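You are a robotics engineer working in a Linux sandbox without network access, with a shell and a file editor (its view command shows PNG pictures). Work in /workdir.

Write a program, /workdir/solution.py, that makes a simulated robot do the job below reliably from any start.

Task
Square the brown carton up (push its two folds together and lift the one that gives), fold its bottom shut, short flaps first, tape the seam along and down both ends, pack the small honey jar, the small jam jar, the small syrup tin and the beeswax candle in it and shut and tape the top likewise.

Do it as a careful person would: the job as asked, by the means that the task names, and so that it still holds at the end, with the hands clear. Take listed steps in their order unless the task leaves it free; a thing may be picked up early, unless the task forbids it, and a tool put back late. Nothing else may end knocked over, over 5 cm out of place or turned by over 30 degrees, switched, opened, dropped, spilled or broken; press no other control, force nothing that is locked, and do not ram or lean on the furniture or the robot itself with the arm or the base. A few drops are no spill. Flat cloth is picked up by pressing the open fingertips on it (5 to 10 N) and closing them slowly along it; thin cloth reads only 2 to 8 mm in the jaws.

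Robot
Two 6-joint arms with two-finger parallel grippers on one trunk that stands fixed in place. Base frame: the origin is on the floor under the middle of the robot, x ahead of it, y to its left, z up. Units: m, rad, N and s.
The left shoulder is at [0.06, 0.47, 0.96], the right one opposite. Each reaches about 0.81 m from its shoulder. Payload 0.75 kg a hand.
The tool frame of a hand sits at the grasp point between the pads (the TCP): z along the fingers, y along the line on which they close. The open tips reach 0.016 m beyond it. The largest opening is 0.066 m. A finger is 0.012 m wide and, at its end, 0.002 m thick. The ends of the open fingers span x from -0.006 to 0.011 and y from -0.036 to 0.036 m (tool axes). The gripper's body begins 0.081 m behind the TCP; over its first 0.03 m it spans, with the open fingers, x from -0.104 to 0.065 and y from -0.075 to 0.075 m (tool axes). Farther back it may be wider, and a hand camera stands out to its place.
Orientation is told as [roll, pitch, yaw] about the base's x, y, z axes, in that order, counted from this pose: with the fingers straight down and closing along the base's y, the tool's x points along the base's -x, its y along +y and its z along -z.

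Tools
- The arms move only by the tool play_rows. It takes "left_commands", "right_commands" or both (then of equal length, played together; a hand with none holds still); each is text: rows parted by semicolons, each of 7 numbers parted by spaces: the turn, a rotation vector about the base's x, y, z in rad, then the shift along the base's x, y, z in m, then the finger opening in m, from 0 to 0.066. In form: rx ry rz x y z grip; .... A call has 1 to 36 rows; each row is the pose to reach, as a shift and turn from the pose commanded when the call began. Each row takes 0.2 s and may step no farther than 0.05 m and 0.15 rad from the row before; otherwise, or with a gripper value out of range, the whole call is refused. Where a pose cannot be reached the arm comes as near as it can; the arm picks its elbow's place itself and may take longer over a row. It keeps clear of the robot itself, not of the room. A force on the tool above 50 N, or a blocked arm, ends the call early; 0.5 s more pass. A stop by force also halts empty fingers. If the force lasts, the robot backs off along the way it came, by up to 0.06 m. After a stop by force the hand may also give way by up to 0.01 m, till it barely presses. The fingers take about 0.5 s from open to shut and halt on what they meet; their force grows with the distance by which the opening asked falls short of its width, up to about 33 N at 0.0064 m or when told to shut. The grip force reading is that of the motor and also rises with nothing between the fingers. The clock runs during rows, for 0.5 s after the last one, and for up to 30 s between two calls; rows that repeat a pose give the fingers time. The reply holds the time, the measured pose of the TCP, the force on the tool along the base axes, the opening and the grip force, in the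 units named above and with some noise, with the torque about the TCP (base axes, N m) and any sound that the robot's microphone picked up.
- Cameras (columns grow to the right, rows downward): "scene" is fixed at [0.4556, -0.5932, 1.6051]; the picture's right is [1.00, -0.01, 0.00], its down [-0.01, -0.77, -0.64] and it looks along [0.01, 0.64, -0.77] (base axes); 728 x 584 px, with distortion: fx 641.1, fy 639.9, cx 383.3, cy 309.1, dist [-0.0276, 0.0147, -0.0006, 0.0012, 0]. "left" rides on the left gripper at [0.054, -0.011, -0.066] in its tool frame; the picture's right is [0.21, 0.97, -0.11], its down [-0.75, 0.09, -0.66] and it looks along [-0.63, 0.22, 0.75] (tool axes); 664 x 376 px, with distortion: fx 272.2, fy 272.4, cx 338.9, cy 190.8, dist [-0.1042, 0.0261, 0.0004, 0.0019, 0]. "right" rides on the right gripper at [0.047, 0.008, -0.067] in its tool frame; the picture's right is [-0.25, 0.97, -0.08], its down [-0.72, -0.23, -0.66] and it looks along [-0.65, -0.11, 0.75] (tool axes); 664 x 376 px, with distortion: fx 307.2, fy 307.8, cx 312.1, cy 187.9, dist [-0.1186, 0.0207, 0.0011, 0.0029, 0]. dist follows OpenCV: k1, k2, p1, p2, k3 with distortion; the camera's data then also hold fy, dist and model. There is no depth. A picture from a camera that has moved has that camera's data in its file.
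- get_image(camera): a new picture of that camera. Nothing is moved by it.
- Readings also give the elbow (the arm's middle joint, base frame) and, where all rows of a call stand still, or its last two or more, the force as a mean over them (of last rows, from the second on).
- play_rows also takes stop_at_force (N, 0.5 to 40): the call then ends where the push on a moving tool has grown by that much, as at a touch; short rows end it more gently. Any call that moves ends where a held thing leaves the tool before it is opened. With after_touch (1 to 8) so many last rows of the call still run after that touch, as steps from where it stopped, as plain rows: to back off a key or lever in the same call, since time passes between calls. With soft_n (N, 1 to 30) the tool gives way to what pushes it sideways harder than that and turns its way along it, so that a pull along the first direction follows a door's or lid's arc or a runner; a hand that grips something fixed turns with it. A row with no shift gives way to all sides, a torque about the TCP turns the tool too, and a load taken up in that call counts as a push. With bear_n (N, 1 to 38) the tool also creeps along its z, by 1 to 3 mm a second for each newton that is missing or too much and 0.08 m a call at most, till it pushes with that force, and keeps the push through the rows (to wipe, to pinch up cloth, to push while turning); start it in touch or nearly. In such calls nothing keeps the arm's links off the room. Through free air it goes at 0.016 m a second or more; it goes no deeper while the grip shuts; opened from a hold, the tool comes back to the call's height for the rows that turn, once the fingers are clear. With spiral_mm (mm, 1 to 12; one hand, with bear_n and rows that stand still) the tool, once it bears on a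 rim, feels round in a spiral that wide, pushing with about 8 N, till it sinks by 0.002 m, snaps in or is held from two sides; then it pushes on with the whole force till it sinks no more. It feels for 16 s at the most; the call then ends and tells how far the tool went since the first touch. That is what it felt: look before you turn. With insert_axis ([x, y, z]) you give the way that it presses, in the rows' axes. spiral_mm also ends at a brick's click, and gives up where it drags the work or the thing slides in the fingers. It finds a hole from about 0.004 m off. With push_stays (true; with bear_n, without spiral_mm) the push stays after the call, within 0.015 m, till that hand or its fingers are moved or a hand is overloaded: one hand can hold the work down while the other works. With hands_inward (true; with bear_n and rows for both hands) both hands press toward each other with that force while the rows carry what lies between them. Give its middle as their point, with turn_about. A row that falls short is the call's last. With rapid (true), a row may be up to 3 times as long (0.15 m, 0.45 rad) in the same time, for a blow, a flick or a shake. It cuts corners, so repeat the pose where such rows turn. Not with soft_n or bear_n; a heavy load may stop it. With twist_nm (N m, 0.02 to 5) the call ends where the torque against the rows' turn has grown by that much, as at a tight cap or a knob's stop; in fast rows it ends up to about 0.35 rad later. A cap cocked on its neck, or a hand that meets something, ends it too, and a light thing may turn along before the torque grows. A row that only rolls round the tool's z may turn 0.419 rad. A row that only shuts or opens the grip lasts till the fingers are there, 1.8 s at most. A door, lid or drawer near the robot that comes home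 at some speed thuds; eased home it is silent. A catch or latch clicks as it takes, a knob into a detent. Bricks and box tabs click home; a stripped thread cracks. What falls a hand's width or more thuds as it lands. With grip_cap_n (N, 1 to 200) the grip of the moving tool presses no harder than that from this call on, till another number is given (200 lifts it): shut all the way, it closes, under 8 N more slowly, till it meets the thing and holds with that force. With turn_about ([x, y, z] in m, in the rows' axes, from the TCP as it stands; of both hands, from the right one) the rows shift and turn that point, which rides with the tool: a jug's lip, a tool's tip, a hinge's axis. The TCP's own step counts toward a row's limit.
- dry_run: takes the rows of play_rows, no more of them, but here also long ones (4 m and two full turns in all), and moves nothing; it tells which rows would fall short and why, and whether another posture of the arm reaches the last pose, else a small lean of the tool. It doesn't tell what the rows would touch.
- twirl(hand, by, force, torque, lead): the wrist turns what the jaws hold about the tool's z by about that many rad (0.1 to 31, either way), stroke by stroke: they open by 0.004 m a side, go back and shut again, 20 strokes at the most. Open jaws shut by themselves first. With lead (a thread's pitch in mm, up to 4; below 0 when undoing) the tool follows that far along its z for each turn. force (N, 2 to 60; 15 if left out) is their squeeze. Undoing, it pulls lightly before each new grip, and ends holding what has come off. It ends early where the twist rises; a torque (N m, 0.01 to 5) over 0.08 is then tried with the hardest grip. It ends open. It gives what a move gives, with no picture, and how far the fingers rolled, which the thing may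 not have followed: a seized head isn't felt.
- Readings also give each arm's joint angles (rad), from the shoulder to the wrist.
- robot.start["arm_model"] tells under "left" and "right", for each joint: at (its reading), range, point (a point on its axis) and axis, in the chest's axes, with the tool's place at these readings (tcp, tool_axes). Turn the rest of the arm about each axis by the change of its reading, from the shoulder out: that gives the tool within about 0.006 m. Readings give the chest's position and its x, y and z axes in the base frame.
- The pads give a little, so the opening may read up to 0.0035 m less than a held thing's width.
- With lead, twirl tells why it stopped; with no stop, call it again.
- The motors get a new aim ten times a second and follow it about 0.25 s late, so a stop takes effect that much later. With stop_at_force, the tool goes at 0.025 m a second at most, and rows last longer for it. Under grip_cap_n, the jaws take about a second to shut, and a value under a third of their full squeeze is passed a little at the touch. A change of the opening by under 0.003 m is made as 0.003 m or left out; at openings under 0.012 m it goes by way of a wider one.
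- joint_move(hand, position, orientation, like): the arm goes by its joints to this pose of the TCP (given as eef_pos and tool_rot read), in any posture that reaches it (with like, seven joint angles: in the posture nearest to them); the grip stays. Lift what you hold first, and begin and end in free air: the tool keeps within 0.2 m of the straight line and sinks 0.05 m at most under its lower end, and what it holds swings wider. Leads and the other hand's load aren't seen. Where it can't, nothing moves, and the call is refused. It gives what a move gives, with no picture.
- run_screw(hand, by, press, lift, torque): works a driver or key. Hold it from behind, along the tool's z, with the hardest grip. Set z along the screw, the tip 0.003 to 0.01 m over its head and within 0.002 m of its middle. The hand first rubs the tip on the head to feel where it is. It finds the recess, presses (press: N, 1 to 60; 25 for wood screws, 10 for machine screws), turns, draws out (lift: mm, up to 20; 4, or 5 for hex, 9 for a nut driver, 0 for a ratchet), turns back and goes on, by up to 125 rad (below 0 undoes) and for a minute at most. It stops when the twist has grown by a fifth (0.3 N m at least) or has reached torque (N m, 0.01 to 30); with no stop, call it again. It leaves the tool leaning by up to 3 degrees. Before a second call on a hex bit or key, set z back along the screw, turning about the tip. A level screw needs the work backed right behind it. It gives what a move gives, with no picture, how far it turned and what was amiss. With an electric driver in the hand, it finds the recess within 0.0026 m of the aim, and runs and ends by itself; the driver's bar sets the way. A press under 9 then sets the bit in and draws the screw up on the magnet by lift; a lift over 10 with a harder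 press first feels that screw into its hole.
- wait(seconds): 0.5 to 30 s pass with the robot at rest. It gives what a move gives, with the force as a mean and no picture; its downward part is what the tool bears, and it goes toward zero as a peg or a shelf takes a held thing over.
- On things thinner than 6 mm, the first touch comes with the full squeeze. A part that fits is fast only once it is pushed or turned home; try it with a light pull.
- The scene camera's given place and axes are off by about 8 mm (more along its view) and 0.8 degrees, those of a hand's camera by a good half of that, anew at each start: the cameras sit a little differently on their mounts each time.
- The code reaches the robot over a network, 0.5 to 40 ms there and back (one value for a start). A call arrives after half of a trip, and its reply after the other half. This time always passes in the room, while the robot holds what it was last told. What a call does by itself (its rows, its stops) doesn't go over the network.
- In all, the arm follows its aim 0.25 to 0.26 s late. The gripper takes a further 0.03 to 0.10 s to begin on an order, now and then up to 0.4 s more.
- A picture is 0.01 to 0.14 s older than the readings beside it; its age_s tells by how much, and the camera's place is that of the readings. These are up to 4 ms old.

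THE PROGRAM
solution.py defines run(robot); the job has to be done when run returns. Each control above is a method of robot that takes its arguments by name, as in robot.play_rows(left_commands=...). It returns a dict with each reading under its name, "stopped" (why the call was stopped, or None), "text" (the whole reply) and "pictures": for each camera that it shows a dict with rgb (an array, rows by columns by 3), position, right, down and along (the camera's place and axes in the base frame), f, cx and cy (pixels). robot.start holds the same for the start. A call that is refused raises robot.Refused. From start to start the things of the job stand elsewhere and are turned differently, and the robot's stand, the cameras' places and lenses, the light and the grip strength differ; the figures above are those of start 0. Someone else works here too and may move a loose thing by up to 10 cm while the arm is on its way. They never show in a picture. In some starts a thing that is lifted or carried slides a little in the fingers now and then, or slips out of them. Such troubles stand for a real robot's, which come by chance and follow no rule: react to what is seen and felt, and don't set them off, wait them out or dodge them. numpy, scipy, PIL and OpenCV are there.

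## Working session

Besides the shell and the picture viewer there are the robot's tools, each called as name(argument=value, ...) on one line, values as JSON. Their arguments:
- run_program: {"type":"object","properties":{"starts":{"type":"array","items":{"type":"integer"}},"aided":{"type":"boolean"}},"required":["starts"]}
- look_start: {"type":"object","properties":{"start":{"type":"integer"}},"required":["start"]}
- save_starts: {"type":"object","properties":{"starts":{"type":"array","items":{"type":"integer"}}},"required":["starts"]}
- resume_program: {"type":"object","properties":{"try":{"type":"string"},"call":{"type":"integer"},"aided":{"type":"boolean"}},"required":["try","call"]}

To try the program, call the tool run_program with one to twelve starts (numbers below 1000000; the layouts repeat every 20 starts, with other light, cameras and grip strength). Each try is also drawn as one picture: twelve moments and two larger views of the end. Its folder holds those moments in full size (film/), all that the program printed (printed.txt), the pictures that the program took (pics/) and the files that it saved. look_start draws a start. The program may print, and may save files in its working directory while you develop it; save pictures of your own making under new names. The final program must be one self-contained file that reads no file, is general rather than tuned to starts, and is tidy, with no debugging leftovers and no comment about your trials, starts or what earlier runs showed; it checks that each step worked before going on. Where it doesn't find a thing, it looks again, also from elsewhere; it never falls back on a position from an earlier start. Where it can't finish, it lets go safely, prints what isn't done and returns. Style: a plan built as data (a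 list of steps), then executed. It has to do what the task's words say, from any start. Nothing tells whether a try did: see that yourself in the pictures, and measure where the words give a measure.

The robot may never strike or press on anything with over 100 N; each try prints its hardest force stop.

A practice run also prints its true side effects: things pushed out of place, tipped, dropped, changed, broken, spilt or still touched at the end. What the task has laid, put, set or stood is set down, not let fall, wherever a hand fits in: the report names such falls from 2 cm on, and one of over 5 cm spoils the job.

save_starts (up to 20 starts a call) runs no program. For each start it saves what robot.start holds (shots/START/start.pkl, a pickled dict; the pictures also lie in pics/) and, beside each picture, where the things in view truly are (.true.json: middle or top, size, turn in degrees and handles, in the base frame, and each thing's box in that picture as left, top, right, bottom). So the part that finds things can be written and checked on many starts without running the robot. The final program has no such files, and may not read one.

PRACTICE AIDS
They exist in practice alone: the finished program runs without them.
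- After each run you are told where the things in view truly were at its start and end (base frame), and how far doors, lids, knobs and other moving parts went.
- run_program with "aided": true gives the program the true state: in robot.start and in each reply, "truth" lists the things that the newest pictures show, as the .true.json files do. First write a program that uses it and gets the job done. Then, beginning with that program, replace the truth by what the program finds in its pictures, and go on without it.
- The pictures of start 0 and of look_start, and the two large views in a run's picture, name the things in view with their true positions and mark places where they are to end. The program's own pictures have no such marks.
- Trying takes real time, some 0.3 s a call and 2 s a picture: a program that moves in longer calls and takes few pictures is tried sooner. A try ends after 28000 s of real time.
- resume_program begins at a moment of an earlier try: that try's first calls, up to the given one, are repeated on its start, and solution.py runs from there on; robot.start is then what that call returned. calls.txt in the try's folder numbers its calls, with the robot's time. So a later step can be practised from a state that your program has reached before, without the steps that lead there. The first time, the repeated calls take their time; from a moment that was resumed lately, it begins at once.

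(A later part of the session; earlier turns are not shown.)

```bash
cd /workdir; ls runs/132_start955; cat runs/132_start955/notes.txt | tail -60
```

```text
calls.txt
film
film.png
looks.pkl
marks.pkl
notes.txt
pics
printed.txt
solution.py
trace.txt
easiest look 0 0
fit 0.68
track moved4 (3,3,0) yaw0 sh-2/-2 fl(90,90,90,90)/(90,90,90,90)
tape ######################### aim 0.0043
MARK tape call 210 t=428.7
easiest sliding (32, 0) 0.2
easiest sliding (50, 15) 0.0
carry:1802 L(1,128,23) e(1,1,-1) F(3,11,-2) R(-1,-128,20) e(-1,0,-5) F(16,-10,-3) 
carry:1804 L(0,129,22) e(0,1,-3) F(9,-8,-3) R(1,-128,23) e(1,0,-2) F(-9,-6,2) 
easiest look 0 0
easiest look 0 0
fit 0.64
track moved8 (-2,-6,0) yaw1 sh-1/-2 fl(90,90,90,90)/(90,90,90,90)
MARK across call 220 t=446.4
carry:1802 L(0,124,-28) e(5,7,-2) F(-6,14,1) R(0,-125,-28) e(5,-8,-2) F(-6,-15,1) 
carry:1804 L(6,126,35) e(10,9,2) F(-4,11,9) R(4,-124,35) e(8,-7,2) F(-6,-12,9) 
easiest look 0 0
easiest look 0 0
fit 0.51
track moved76 (75,1,0) yaw-1 sh3/0 fl(0,0,-9,6)/(0,0,0,0)
MARK turn_over call 231 t=485.8
easiest dragging (30, 0) 0.0
pinch 0.0000 L(-87,35,129) e(9,-5,23) F(-7,10,12) 
TROUBLE bend the top's long flaps out [2172, 1860, 1844] the fingers missed the flap
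easiest look 0 0
easiest look 0 0
fit 0.45
track moved0 (0,0,0) yaw0 sh3/3 fl(0,0,-9,6)/(0,0,-9,6)
easiest look 0 0
easiest look 0 0
fit 0.47
track moved0 (0,0,0) yaw0 sh3/3 fl(0,0,-9,6)/(0,0,-9,6)
TROUBLE bend the top's long flaps out [2172, 1853] the carton is not to be seen as it should be
easiest look 0 0
easiest look 0 0
fit 0.45
track moved0 (0,0,0) yaw0 sh3/3 fl(0,0,-9,6)/(0,0,-9,6)
easiest look 0 0
easiest look 0 0
fit 0.46
track moved0 (0,0,0) yaw0 sh3/3 fl(0,0,-9,6)/(0,0,-9,6)
TROUBLE bend the top's long flaps out [2172, 1853] the carton is not to be seen as it should be
easiest look 0 0
easiest look 0 0
fit 0.47
track moved0 (0,0,0) yaw0 sh3/3 fl(0,0,-9,6)/(0,0,-9,6)
easiest look 0 0
easiest look 0 0
fit 0.46
track moved0 (0,0,0) yaw0 sh3/3 fl(0,0,-9,6)/(0,0,-9,6)
TROUBLE bend the top's long flaps out [2172, 1853] the carton is not to be seen as it should be
easiest look 0 0
easiest look 0 0
fit 0.46
track moved0 (0,0,0) yaw0 sh3/3 fl(0,0,-9,6)/(0,0,-9,6)
easiest look 0 0
easiest look 0 0
fit 0.47
track moved0 (0,0,0) yaw0 sh3/3 fl(0,0,-9,6)/(0,0,-9,6)
TROUBLE bend the top's long flaps out [2172, 1853] the carton is not to be seen as it should be
```

```bash
cd /workdir/dev; wc -l p*.py; cat p7_job.py
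```

```text
   312 p0_core.py
    73 p1_sight.py
   151 p2_flat.py
   372 p3_things.py
   208 p4_carton.py
    92 p5_robot.py
   364 p6_work.py
   711 p7_job.py
    52 p8_plan.py
    14 plot.py
  2349 total


# ---------------------------------------------------------------- the job

# Where the carton is worked on: the azimuth of its seam, and the y and the least x of its middle.
MIDWAY, ACROSS, ASLANT, DRAWN_IN = (90, 0.0, 0.41), (90, -0.04, 0.41), (133, -0.07, 0.41), (128, -0.08, 0.35)
# The posture in which the right wrist bends through to its other side, with the gun hanging nose down.
GUN_UP = vec(0.0, -0.05, 1.85, 0, 0.3, -0.5)
GUN_READY = GUN_UP * (1, 1, 1, 1, -1, 1)
# Stations of the gun's roller: y along the seam, z over the top, and by how many degrees the handle leads.
WALL = HALF_LENGTH + 0.014
BESIDE_WALL = (-WALL - 0.03, -0.036, -50)
ROUND_EDGE = [(-WALL - 0.012, 0.016, -45), (-WALL + 0.003, 0.038, -20), (-0.107, 0.036, 0)]
# Places in the carton that the left short flap passes when it is folded in.
SLOTS = ((0.034, -0.07), (-0.03, -0.052), (0.036, 0.003), (-0.034, 0.011))


def path_of(arm, beats):
    return [point for beat in beats.values() for point in beat.get(arm, ())]


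def apart(frame, other):
    """How far the carton's ends move from one frame to the other."""
    return max(norm(frame @ end - other @ end) for end in (Y * HALF_LENGTH, Y * -HALF_LENGTH))


def standing(frame, shear=0.0, on_flaps=True):
    carton = Carton(np.r_[frame.p, rad(heading(frame.R[:, 0]))])
    carton.shear[0], carton.on_flaps = rad(shear), on_flaps
    return carton


class Job(Worker):

    def __init__(self, robot):
        super().__init__(robot)
        self.packed, self.give, self.tape_aim = {}, 0.0, 0.0
        self.views, self.inspected = [], None

    def workplace(self, azimuth, y, least_x=0.41):
        """A frame on the table for the carton, its seam at this azimuth, as near to the robot as the table's edge allows."""
        for x in np.arange(least_x, 0.53, 0.005):
            frame = Pose((x, y, self.level), spin(Z, azimuth - 90))
            if self.table.distance(frame @ ring(0.095, -0.1)).max() < 0:
                break
        return frame

    def squaring(self, x, stop_turn=0, pry_turn=0, pry_tilt=32):
        """The moves that open the flat carton out; x is where along the folds the hands work."""
        left, right = self.arms
        frame = self.flat.frame @ Pose(X * x)

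        def stop(y, z):
            return frame @ Pose((0, y, z), aim(-90 + stop_turn, 42, -90))

        def pry(y, z, angle=0):
            tilt = np.interp(angle, (55, 116), (32, pry_tilt))
            return frame @ Pose((0, y, z), aim(90 + pry_turn, tilt, 90)) @ Pose(Y * OPEN / 2)

        def lift(*stages):
            return [pry(-0.12 - radius * math.cos(rad(angle)), CARD + radius * math.sin(rad(angle)), angle) for angle, radius in stages]

        return {"ready": {left: [(stop(0.13, 0.03), 0.0)], right: [(pry(-0.303, 0.03), OPEN)]},
                "down": {left: [stop(0.13, 0.001)], right: [pry(-0.303, 0.01)]},
                "touch": {left: [stop(0.122, 0.001)], right: [pry(-0.289, 0.01)]},
                "crack": {left: [stop(0.122, 0.001)], right: lift((8, 0.169), (16, 0.169), (24, 0.169))},
                "lift": {left: [stop(0.123, 0.001)], right: lift((40, 0.169), (55, 0.169))},
                "erect": {left: [stop(0.125, 0.001)], right: lift((70, 0.16), (82, 0.159), (96, 0.158))},
                "give way": {left: [stop(0.155, 0.04), (stop(0.27, 0.12), OPEN)]},
                "overbend": {right: lift((106, 0.157), (116, 0.157), (125, 0.159), *[(131, 0.161)] * 3,
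                                         (122, 0.17), (109, 0.176), (96, 0.18), (88, 0.21))}}

    def crack_open(self, beats, force):
        """Pushes the folds together at the level of their creases and lifts the right one, if it gives."""
        left, right = self.arms

        def squeeze(beat, push):
            inward = {left: -self.flat.frame.R[:, 1], right: unit(beat[left][-1].p - beat[right][-1] @ (Y * -OPEN / 2))}
            self.go({arm: [arm.pressing(pose, (inward[arm] - Z * 0.18) * push) + Z * trims[arm] for pose in path + path[-1:]]
                     for arm, path in beat.items()}, step=0.007); self.say("touch", F=self.flat.frame)
            return ((left.pose.p - right.pose @ (Y * -OPEN / 2)) @ self.flat.frame.R)[1:]

        trims = {left: 0, right: 0}
        squeeze(beats["down"], 0)
        for share in (0.25, 0.5, 0.75, 1):
            squeeze({arm: [beats["down"][arm][0].blend(beats["touch"][arm][0], share)] for arm in self.arms}, 0)
            for arm in self.arms:
                trims[arm] += 0.6 * (beats["touch"][arm][0].p[2] - arm.pose.p[2])
        squeeze(beats["touch"], 4)
        span = norm(squeeze(beats["touch"], force))
        if abs(span - 0.411) > 0.01:
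            raise Trouble("a hand has missed its fold")
        given = span - norm(squeeze(beats["crack"], force)); note("span %.4f given %.4f" % (span, given))
        if given < 0.003:
            squeeze(beats["touch"], 7)
            squeeze(beats["down"], 0)
            raise Trouble("the fold does not give")
        if given > 0.022 or abs(norm(squeeze(beats["lift"], 7) - (0.24, 0)) - 0.171) > 0.009:
            raise Trouble("a hand has slipped off its fold")

    def square_up(self):
        left, right = self.arms
        if self.attempt:
            views, self.carton = self.look("scene"), None
            for arm, place in itertools.product(self.arms, (*HIGH_LOOKS[:3], REST)):
                self.travel(arm, mirrored(arm, *place), OPEN)
                views += self.look(arm)
            self.find_flat(views, 100)
        x, *pry = self.easiest(right, lambda x, *pry: path_of(right, self.squaring(x, 0, *pry)),
                               variants((0, -0.025, 0.025), (0, 12, -12, 24, -24), (32, 45, 58)))
        stop = self.easiest(left, lambda *stop: path_of(left, self.squaring(x, *stop)), variants((0, 12, -12, 24, 36)))
        beats = self.squaring(x, *stop, *pry)
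        self.make_room({arm: path_of(arm, beats) for arm in self.arms},
                       np.c_[self.flat.frame @ stroke((-0.12, 0.12, 0.02), (0.12, 0.12, 0.02), 16), [0.02] * 16])
        self.mark("parked")
        for arm, [(pose, opening)] in beats["ready"].items():
            self.travel(arm, pose, opening)
        self.crack_open(beats, (16 + 2 * self.attempt) * self.firmness)
        flat, self.flat.place = self.flat.frame, None
        for name, beat in list(beats.items())[5:]:
            self.go(beat, step=0.03 if name == "give way" else 0.014); self.say(name, F=flat)
        self.carton = standing(flat @ Pose(Y * -0.049), -25)
        self.carton.lying = True

    def working_room(self):
        """Balls that cover the table where the carton is worked on."""
        spots = lattice(np.linspace(-0.07, 0.07, 4), np.linspace(-0.17, 0.17, 8), [0.04]).reshape(-1, 3)
        frames = [self.workplace(*place) for place in stroke(MIDWAY, ASLANT, 3)]
        return np.vstack([np.c_[frame @ spots, np.full(len(spots), 0.045)] for frame in frames]
                         + [self.sweep(arm, path)[1] for arm, path in self.flipping(frames[0], frames[0]).items()])

    def make_room(self, paths, *more):
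        """Sets aside what stands in the way of the hands' paths, of more balls or of later work."""
        wanted = np.vstack([self.sweep(arm, path)[1] for arm, path in paths.items()] + [self.working_room(), *more])
        for item in self.in_the_way(wanted):
            if item is not self.gun:
                self.set_aside(item, wanted)

    def track(self, views):
        """Fits the model of the carton to the views; tells whether they show it."""
        fit, carton = fit_carton(self.carton, views, 4)
        if fit < 0.6 or apart(carton.frame, self.carton.frame) > 0.035:
            fit, carton = max((fit, carton), fit_carton(self.carton, views, 11), key=lambda result: result[0])
        if fit > 0.48:
            self.carton = carton
        note("fit %.2f" % fit)
        return fit > 0.48

    def inspect(self, *arms):
        """Looks at the carton, each hand toward its own end wall, and brings the model of it up to date."""
        if self.inspected == self.reply["clock"]:
            return
        target, self.views = self.carton.frame @ (Z * 0.015), []
        for distance, spread, pitch in ((0.38, 38, 45), (0.43, 55, 60)):
            for arm in arms or self.arms:
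                inward = heading(self.carton.frame.R[:, 1] * -arm.side)
                azimuth = np.clip(heading(target - arm.shoulder), inward - spread, inward + spread)
                self.views += self.look_at(arm, target, distance, azimuth, pitch)
            self.views += self.look("scene")
            if self.track(self.views):
                self.inspected = self.reply["clock"]
                return
        raise Trouble("the carton is not to be seen as it should be")

    def expect(self, shear, *flaps):
        """Checks that the carton is no more out of square than that, and that each flap's angle is within its range."""
        self.inspect(*(arm for arm in self.arms if not arm.has_card))
        if abs(deg(self.carton.shear[0])) > shear:
            raise Trouble("the carton is not square")
        for name, angle, (low, high) in zip(("far", "left", "near", "right"), np.degrees(self.carton.flaps), flaps):
            if not low <= angle <= high:
                raise Trouble(f"the {name} flap stands at {angle:.0f} degrees")

    def work(self, paths, step=0.012):
        """Goes along the paths at a pace fit for touching things."""
        self.go({arm: path + path[-1:] for arm, path in paths.items()}, step=step, turn=0.1); self.peek()

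    def pinch(self, arm, pose, opening, *then):
        self.travel(arm, backed(pose, 0.05), opening)
        self.go({arm: [pose, pose, *then] + [0.0] * 4}, step=0.015); self.say("pinch %.4f" % arm.width, [arm], F=self.carton.frame)
        if not arm.has_card:
            raise Trouble("the fingers missed the flap")

    def let_go(self, arm):
        self.go({arm: [0.03] * 3 + [backed(arm.goal, 0.05)]}, step=0.02)

    def stand_up(self):
        """Takes the lying carton by its upper bottom flap and tips it onto its top flaps; the hand keeps hold of it."""
        self.inspect()
        right, lying = self.right, self.carton
        foot = lying.hinge(2)[0] - Z * (2 * HALF_HEIGHT + FLAP)

        def tipping(tilt, y, azimuth):
            grip = Pose(lying.on_flap(0, 0, FLAP - 0.028, 0, -0.04) - foot, aim(90, tilt))
            start = Pose(lying.frame @ foot, lying.foot.R)
            end = self.workplace(azimuth, y) @ Pose(foot * (1, 1, 0) - lying.skew)
            path = [start.blend(end, share) @ Pose(Z * lift, spin(Y, angle - 90)) @ grip for angle, share, lift in
                    ((20, 0, 0), (35, 0.2, 0.02), (50, 0.55, 0.02), (65, 0.9, 0.015), (75, 1.05, 0.008), (83, 1.03, 0.002), (90, 1, 0))]
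            astride = Pose(lying.frame @ (grip.p + foot), path[0].R)
            return [backed(astride, 0.05), astride, *path, backed(path[-1], 0.05)]

        tilt, y, azimuth = self.easiest(right, tipping, variants((20, 10, 30, 0), (-0.04, -0.06, -0.09, -0.12), (100, 90)))
        _, astride, raised, *path, _ = tipping(tilt, y, azimuth)
        self.pinch(right, astride, OPEN, 0.016, 0.016, raised)
        self.carton = standing(self.workplace(azimuth, y) @ Pose(lying.skew * -0.65), deg(lying.shear[0]) * 0.65)
        try:
            self.work({right: path})
            self.inspect(self.left)
        except Trouble:
            self.carton = lying
            raise

    def bending(self, arm, side, path, extra=0.0):
        """Aims that move the fingertips along the path over a flap with the push that its crease takes."""
        frame = self.carton.frame
        return [arm.pressing(pose, frame.R @ self.carton.resistance(side, frame.inv() @ pose.p, extra)) for pose in path]

    def against(self, arm, hold, side, path):
        """Aims that keep the pinching hand at its hold while the other one bends a flap along the path."""
        frame = self.carton.frame
        return [arm.pressing(hold, frame.R @ self.carton.resistance(side, frame.inv() @ pose.p) * (-0.7, -0.7, 0)) for pose in path]

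    def carry(self, paths, opening, force, carton):
        """Clamps the carton between both hands at the paths' second poses and lets go of it at their last but one."""
        self.make_room(paths)
        for arm, path in paths.items():
            self.travel(arm, path[0], opening)
        self.settle({arm: path[0] for arm, path in paths.items()}, 0.003, 1)
        pushes = [unit(b.p - a.p) * force for a, b in zip(paths[self.left], paths[self.right])][1:]
        self.work({arm: [path[1], arm.pressing(path[1], pushes[0] * arm.side)] for arm, path in paths.items()})
        self.carton = carton
        self.work({arm: [arm.pressing(pose, push * arm.side) for pose, push in zip(path[1:-1], pushes)] for arm, path in paths.items()})
        self.go({arm: path[-2:] for arm, path in paths.items()}, step=0.01)

    def slide(self, target):
        """With a hand at each end wall, turns the carton like the target frame and then pushes it there along its seam."""
        start, paths = self.carton.foot, {}
        height = self.carton.top.p[2] - self.level - 0.028
        frames = [start.blend(Pose(start.p, target.R), share) for share in np.linspace(0, 1, 5)] + [target]
        for arm in self.arms:
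            def sliding(tilt, lean):
                hand = spin(-Y, lean) @ aim(-90 * arm.side, tilt)
                return [frame @ Pose((0, arm.side * (HALF_LENGTH + off), height), hand)
                        for frame, off in ((start, 0.03), *((frame, 0.006) for frame in frames), (target, 0.03))]

            paths[arm] = sliding(*self.easiest(arm, sliding, variants((50, 41, 32), (0, 15, -15, 30))))
        self.carry(paths, OPEN, 3 * len(self.packed), self.carton.moved(target))

    def drag(self, target, again):
        """Draws the carton over the table to the target frame by a long flap; the fuller it is, the more it trails the hand.

        The nearer hand is preferred, and when it is done again, the one whose end has stayed behind.
        """
        def preference(arm):
            end = Y * HALF_LENGTH * arm.side
            return -norm(start @ end - goal @ end) if again else norm(arm.shoulder - start.p)

        carton, start, goal = self.carton, self.carton.frame, self.carton.moved(target).frame
        shares = np.linspace(0, 1 + 0.005 * len(self.packed) / max(apart(start, goal), 0.06), 6)
        for arm, side in itertools.product(sorted(self.arms, key=preference), (2, 0)):
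            def dragging(tilt, roll):
                path = [start.blend(goal, share) @ carton.grip(side, deg(carton.flaps[side]), arm.side, tilt, roll) for share in (*shares, 1)]
                return [backed(path[0], 0.05), *path, backed(path[-1], 0.05)]

            others = [solid for number, solid in enumerate(carton.solids()) if number != 4 + side]
< truncated lines 277-443 >
...un, held, right.width), 0.0

    def gun_at(self, top, *station):
        """The hand's pose that has the roller at the station."""
        return top @ Pose(X * self.tape_aim) @ self.gun.rolling(*station) @ self.held[self.right][1].inv()

    def roller_over(self, top):
        return top.inv() @ self.right.pose @ self.held[self.right][1] @ self.gun.roller

    def shift_gun(self, give, slide=0.0):
        """Takes note that the gun stands turned in the jaws by that much; it walks out of them a little as it turns."""
        gun, held, width = self.held[self.right]
        turn, self.give, pivot = give - self.give, give, held.inv().p
        held = held @ Pose(pivot, spin(Z, turn)) @ Pose(X * (slide + 0.00027 * abs(turn)) - pivot)
        self.held[self.right] = gun, held, width

    def roll(self, top, stations, push=np.zeros(3)):
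        """Takes the roller through the stations (y, z, lean) with a push; tells whether tape was heard to come off the roll.

        A push on a wall may turn the gun in the jaws; how far shows in how much they are pried apart.
        """
        right = self.right
        _, held, width = self.held[right]
        path = [right.pressing(self.gun_at(top, *station), top.R @ push, held @ self.gun.roller) for station in stations]
        self.heard = ""
        self.go({right: path + path[-1:]}, step=0.008, turn=0.07)
        give = np.interp(right.width - width, (0.0002, 0.001, 0.0042, 0.0083, 0.014), (0, 5, 16, 23.5, 32))
        self.shift_gun(math.copysign(give, -stations[-1][0])); self.gunsay("roll", top)
        return "rip" in self.heard

    def run_wall(self, top, stations, force, limit):
        """Rolls along an end wall, pressing harder till the tape is heard to take; returns the roller's y at each station."""
        inward, felt = Y * -np.sign(stations[0][0]), []
        for station in stations:
            for _ in range(9):
                give = self.give
                taken = self.roll(top, [station], inward * force)
                is_firm = abs(self.give - give) < 2
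                if taken or (is_firm and force > limit + self.attempt):
                    break
                force += 2 * is_firm
            felt.append(self.roller_over(top)[1])
        return felt

    def start_strip(self, top, force):
        """Lays the tape up the right end wall and onto the top; returns the top's frame as it was felt."""
        felt = self.run_wall(top, stroke((-WALL, -0.04, -50), (-WALL, 0.008, -50), 4), force, 8)
        top = top @ Pose(Y * np.clip(felt[2] + WALL, -0.003, 0.012))
        self.shift_gun(0)
        self.roll(top, ROUND_EDGE)
        self.roll(top, [(-0.107, 0.012, 0)], Z * -8)
        if self.roller_over(top)[2] < 0.002:
            raise Trouble("the roller has missed the top")
        self.shift_gun(self.give, self.roller_over(top)[2] - 0.012)
        return top

    def run_seam(self, top, stations):
        """Rolls along the top. Tape takes only close to the seam, so till it is heard all the way, the roller tries again to either side.

        Returns the top's frame, shifted toward where it took.
        """
        for aside in (0, -0.008, -0.016, 0.009):
            lane = top @ Pose(X * aside)
            if aside:
                self.roll(lane, stations[::-1] + (0, 0.02, 0))
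                self.roll(lane, stations[:1] - (0.003, 0, 0), Z * -8)
            self.roll(lane, stations, Z * -8)
            if self.heard.count("rip") >= np.ptp(stations[:, 0]) // 0.042:
                return top.blend(lane, 0.8)
        raise Trouble("the tape does not take on the seam")

    def lay_tape(self):
        """Lays one strip up the right end wall, along the seam and down the left end wall, and tears it off."""
        left, right = self.arms
        self.inspect(left)
        top = self.carton.top

        def astride(turn, tilt):
            return [top @ Pose((0, 0.02, z), aim(-90 + turn, tilt)) for z in (0.075, 0.02, 0.002)]

        def behind(tilt):
            return [top @ Pose((x, y, z), aim(-130, tilt)) for x, y, z in ((0.15, 0.06, 0.05), (0.035, -0.02, 0.03), (0.03, -0.02, 0.002))]

        def over_stand(z):
            return next((WALL, z, lean) for lean in range(65, 0, -2) if gap(hand_balls(self.gun_at(top, WALL, z, lean), 0), [STAND]) > 0)

        self.straighten_gun(top)
        self.travel(right, self.gun_at(top, *BESIDE_WALL))
        over, lower, hold = astride(*self.easiest(left, astride, variants((0, -12), (45, 38, 30))))
        self.travel(left, over, OPEN)
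        self.work({left: [lower, (hold, 0.04), left.pressing(hold, Z * -22 * self.firmness)]})
        self.carton.flaps[:] = rad(90); self.mark("start")
        top = self.start_strip(top, 6.5)
        if "snap" in self.heard:
            self.roll(top, [*ROUND_EDGE[::-1], BESIDE_WALL])
            top = self.start_strip(top, 8.5)
        top = self.run_seam(top, stroke((-0.107, 0.012, 0), (-0.04, 0.012, 0), 3))
        aside, lower, hold_again = behind(*self.easiest(left, behind, variants((45, 52, 38, 60))))
        self.go({left: [hold, over, (aside, 0.0)]}, step=0.02)
        self.carton.taped = True
        top = self.run_seam(top, stroke((-0.04, 0.012, 0), (0.095, 0.012, 28), 6))
        top = top @ Pose(Z * np.clip(self.roller_over(top)[2] - 0.012, -0.01, 0.003))
        self.roll(top, [(0.119, 0.012, 28)], Z * -8)
        self.roll(top, [(0.124, 0.036, 35), (WALL, 0.038, 60), (WALL + 0.015, 0.01, 65), (WALL + 0.012, -0.009, 65)])
        self.work({left: [lower, hold_again, left.pressing(hold_again, Z * -22 * self.firmness)]}, step=0.02)
        down = [over_stand(z) for z in (-0.007, -0.027, -0.046)]
        self.run_wall(top, down, 4.5, 10)
        for station in (down[-1] + vec(0.022, 0, -13), (0.175, -0.035, 30), (0.175, 0.07, 30)):
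            self.roll(top, [station])
        self.go({left: [hold_again, lower, aside]}, step=0.02)

    def taping_place(self):
        """The aslant workplace, drawn in as far as the gun needs to start clear of the leaflet."""
        for place in stroke(ASLANT, DRAWN_IN, 5):
            gun = standing(self.workplace(*place), 0, self.carton.on_flaps).top @ self.gun.rolling(*BESIDE_WALL)
            if gap(carried(self.gun.balls, gun), self.leaflet.solids()) > 0.03:
                break
        return place

    def tape(self):
        """Lays a strip, unless a whole one is there already, and leaves the gun where it came from."""
        if not self.attempt:
            self.tape_aim = 0.005
        if not (self.carton.taped and is_whole(*self.tape_found())):
            self.bring(self.taping_place(), 0.06 if self.carton.taped else 0.025); self.mark("aslant")
            self.travel(self.left, mirrored(self.left, *REST))
            self.take_gun(); self.mark("gun")
            self.lay_tape(); self.mark("laid")
        elif self.gun.is_astray:
            self.lift_gun()
        self.return_gun()

    def tape_found(self):
        self.inspect()
        taped, shown = tape_seen(self.carton, self.views)
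        self.carton.taped = taped.any(axis=1).mean() > 0.6
        return taped, shown

    def check_tape(self):
        """Checks the strip; if it lies to one side, a next one is aimed better."""
        taped, shown = self.tape_found()
        if self.carton.taped:
            self.tape_aim -= np.sum(taped * ACROSS_SEAM) / taped.sum()
        note("tape", "".join(".#"[int(a)] if b else " " for a, b in zip(taped[:, 12], shown[:, 12])), "aim %.4f" % self.tape_aim)
        if not is_whole(taped, shown):
            raise Trouble("the tape has gaps")

    # ------------------------------------------------------------ turning over and packing

    def flipping(self, start, end):
        """The paths on which the level fingers clamp the end walls, lift the carton and roll it half a turn."""
        stages = [(start, 0.109, 0, 0.03), (start, 0.109, 0, 0), *((start.blend(end, turn / 180), 0.195, turn, 0) for turn in range(0, 181, 15)),
                  (end, 0.082, 180, 0), (end, 0.092, 180, 0.025)]
        return {arm: [foot @ Pose((0, arm.side * (HALF_LENGTH + 0.002 + off), height),
                                  aim(-90 * arm.side, 90 if 0 < turn < 180 else 86, 180 + arm.side * (turn - 25)))
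                      for foot, height, turn, off in stages] for arm in self.arms}

    def turn_over(self):
        """Brings the carton to where both hands can clamp it, and rolls it onto its taped bottom."""
        place = self.workplace(*MIDWAY)
        self.inspect()
        if apart(self.carton.foot, place) > 0.04:
            self.slide(place)
            self.inspect(); self.mark("across")
        self.carry(self.flipping(self.carton.foot, place), 0.05, 10, standing(place, 0, False))

    def flare(self):
        """Bends both long flaps a little outward, so that a hand passes between them."""
        self.bring(ACROSS, 0.06)
        carton, paths = self.carton, {}
        for arm, side in zip(self.arms, (2, 0)):
            def flaring(tilt, turn):
                stages = [(angle, 0.066) for angle in (deg(carton.flaps[side]) + 22, -10, -36, -36, 5)] + [(10, 0.11)]
                return [carton.frame @ Pose(carton.on_flap(side, *stage, -0.004), aim(turn - 90 * arm.side, tilt)) for stage in stages]

            paths[arm] = flaring(*self.easiest(arm, flaring, variants((38, 30, 44), (0, -15, -30))))
            self.travel(arm, paths[arm][0], 0.0)
        self.work(paths)
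        carton.flaps[LONG_FLAPS] = rad(-11)

    def packing(self, item, limit=4.0):
        """A grasp of the item, and a frame in a free slot at which that hand can set it down."""
        floor = self.carton.frame @ Pose(Z * (1.5 * CARD - HALF_HEIGHT))
        walls = self.carton.solids()
        others = [part.solid(floor @ place) for other, place in self.packed.items() for part in other.parts]
        slots = [slot for slot in SLOTS[:2 if len(self.packed) < 2 else 4] if all(norm(place.p[:2] - slot) > 0.03 for place in self.packed.values())]
        kinds = {(arm, *grip.R[2].round(2), width): (cost, arm, grip, width) for cost, arm, grip, width in self.grasps(item)[::-1]}
        options = []
        for (cost, arm, grip, width), slot, azimuth in itertools.product(kinds.values(), slots, range(0, 360, 15)):
            place = Pose((*slot, 0), spin(Z, azimuth - heading(grip.R[:, 2])))
            pose = floor @ place @ grip
            slack = min(ease(arm, pose + Z * rise) for rise in (0, 0.1, 0.21))
            if slack > 0.04 and gap(carried(item.balls, floor @ place), others) > 0:
                balls = np.vstack([hand_balls(pose + Z * rise, width + 0.008) for rise in np.arange(0, 0.1, 0.015)])
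                strain = arm.strain(arm.joints(pose + Z * 0.21))
                tightness = (200 * max(0, 0.016 - gap(balls, walls)) + 30 * max(0, 0.005 - gap(balls, others))
                             + 3 * max(0, strain - 8.1))
                if tightness < limit:
                    options.append((cost + tightness + max(0, 0.3 - slack), arm, grip, width, floor, place))
        if not options:
            raise Trouble(f"no hand gets the {item.name} into the carton")
        return min(options, key=lambda option: option[0])[1:]

    def shift_for(self, plan, side):
        """Leaves the carton where it is or draws it to where the plan works out, toward that side if it can; tells whether it does."""
        here = self.carton.place
        for y in (None, *vec(0.06, 0.09, 0.02, -0.02, -0.06, -0.09) * side):
            station = (90, y) if y else None
            if station:
                self.carton.place = np.r_[self.workplace(*station).p, 0]
            try:
                plan()
            except Trouble:
                continue
            finally:
                self.carton.place = here
            if station:
                self.bring(station, 0.02)
            return True
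        return False

    def pack(self, item):
        if item in self.packed:
            return
        side = np.sign(item.place[1])
        self.inspect()
        if not any(self.shift_for(lambda: self.packing(item, limit), side) for limit in (1.2, 2.2)):
            wanted = np.c_[[self.workplace(90, 0.09 * side).p, item.frame.p], (0.15, 0.02)]
            self.shift_for(lambda: self.parking(item, wanted), -side)
            self.set_aside(item, wanted)
            self.shift_for(lambda: self.packing(item, 2.2), side)
        arm, _, _, floor, place = self.pick(item, lambda: self.packing(item))
        pose = floor @ place @ self.held[arm][1].inv()
        if ease(arm, arm.goal + Z * 0.05) > 0.02:
            self.go({arm: [arm.goal + Z * 0.05]}, step=0.01)
        self.travel(self.other(arm), mirrored(self.other(arm), *REST))
        self.travel(arm, pose + Z * 0.21)
        self.go({arm: [pose + Z * 0.09] * 2}, step=0.02)
        self.settle({arm: pose + Z * 0.09}, 0.002, 2)
        self.put(arm, floor @ place)
        self.packed[item], item.home, item.place = place, item.frame, None
        self.release(arm); self.mark("put")
        self.go({arm: [pose + Z * 0.18]})

    def check_packed(self, item):
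        """Checks that the spot where the item was felt to stand lies between the carton's walls as they are now seen."""
        self.inspect()
        if np.any(np.abs(self.carton.frame.inv() @ item.home.p)[:2] > (HALF_WIDTH, HALF_LENGTH)):
            item.place = np.r_[item.home.p[:2], self.level, 0]
            del self.packed[item]
            raise Trouble(f"the {item.name} is not in the carton")

    def back_off(self, arm):
        """Takes all push off the hand, lets go of card, and draws the hand back or up from what it touches."""
        def room(shift):
            return [gap(hand_balls(arm.pose + shift * share, arm.width), self.obstacles()) for share in (0, 0.25, 0.5, 0.75, 1)]

        self.go({arm: [arm.pose] + [0.03] * 3 * arm.has_card})
        shift = max(arm.pose.R[:, 2] * -0.045 + Z * 0.01, Z * 0.05, key=lambda shift: sum(room(shift)))
        if room(shift)[0] < 0.01:
            self.go({arm: [arm.pose + shift]}, step=0.015)

    def clear_hands(self):
        """Sets down what the hands hold, looks for what they have lost and brings them to rest."""
        lost = {arm: self.held[arm] for arm in self.emptied()}
        for arm, (thing, held, _) in lost.items():
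            thing.place = np.r_[(arm.pose @ held).p[:2], self.level, 0]
            self.empty(arm)
        for arm in self.arms:
            with contextlib.suppress(Trouble):
                self.back_off(arm)
            if arm is self.right:
                self.return_gun()
            if arm in self.held:
                self.set_down(arm, self.held[arm][0].home)
            if arm in lost:
                thing = lost[arm][0]
                self.seek(thing, arm, has_fallen=True)
                thing.is_astray = apart(thing.frame, thing.home) > 0.035
            self.travel(arm, mirrored(arm, *REST), OPEN)
```

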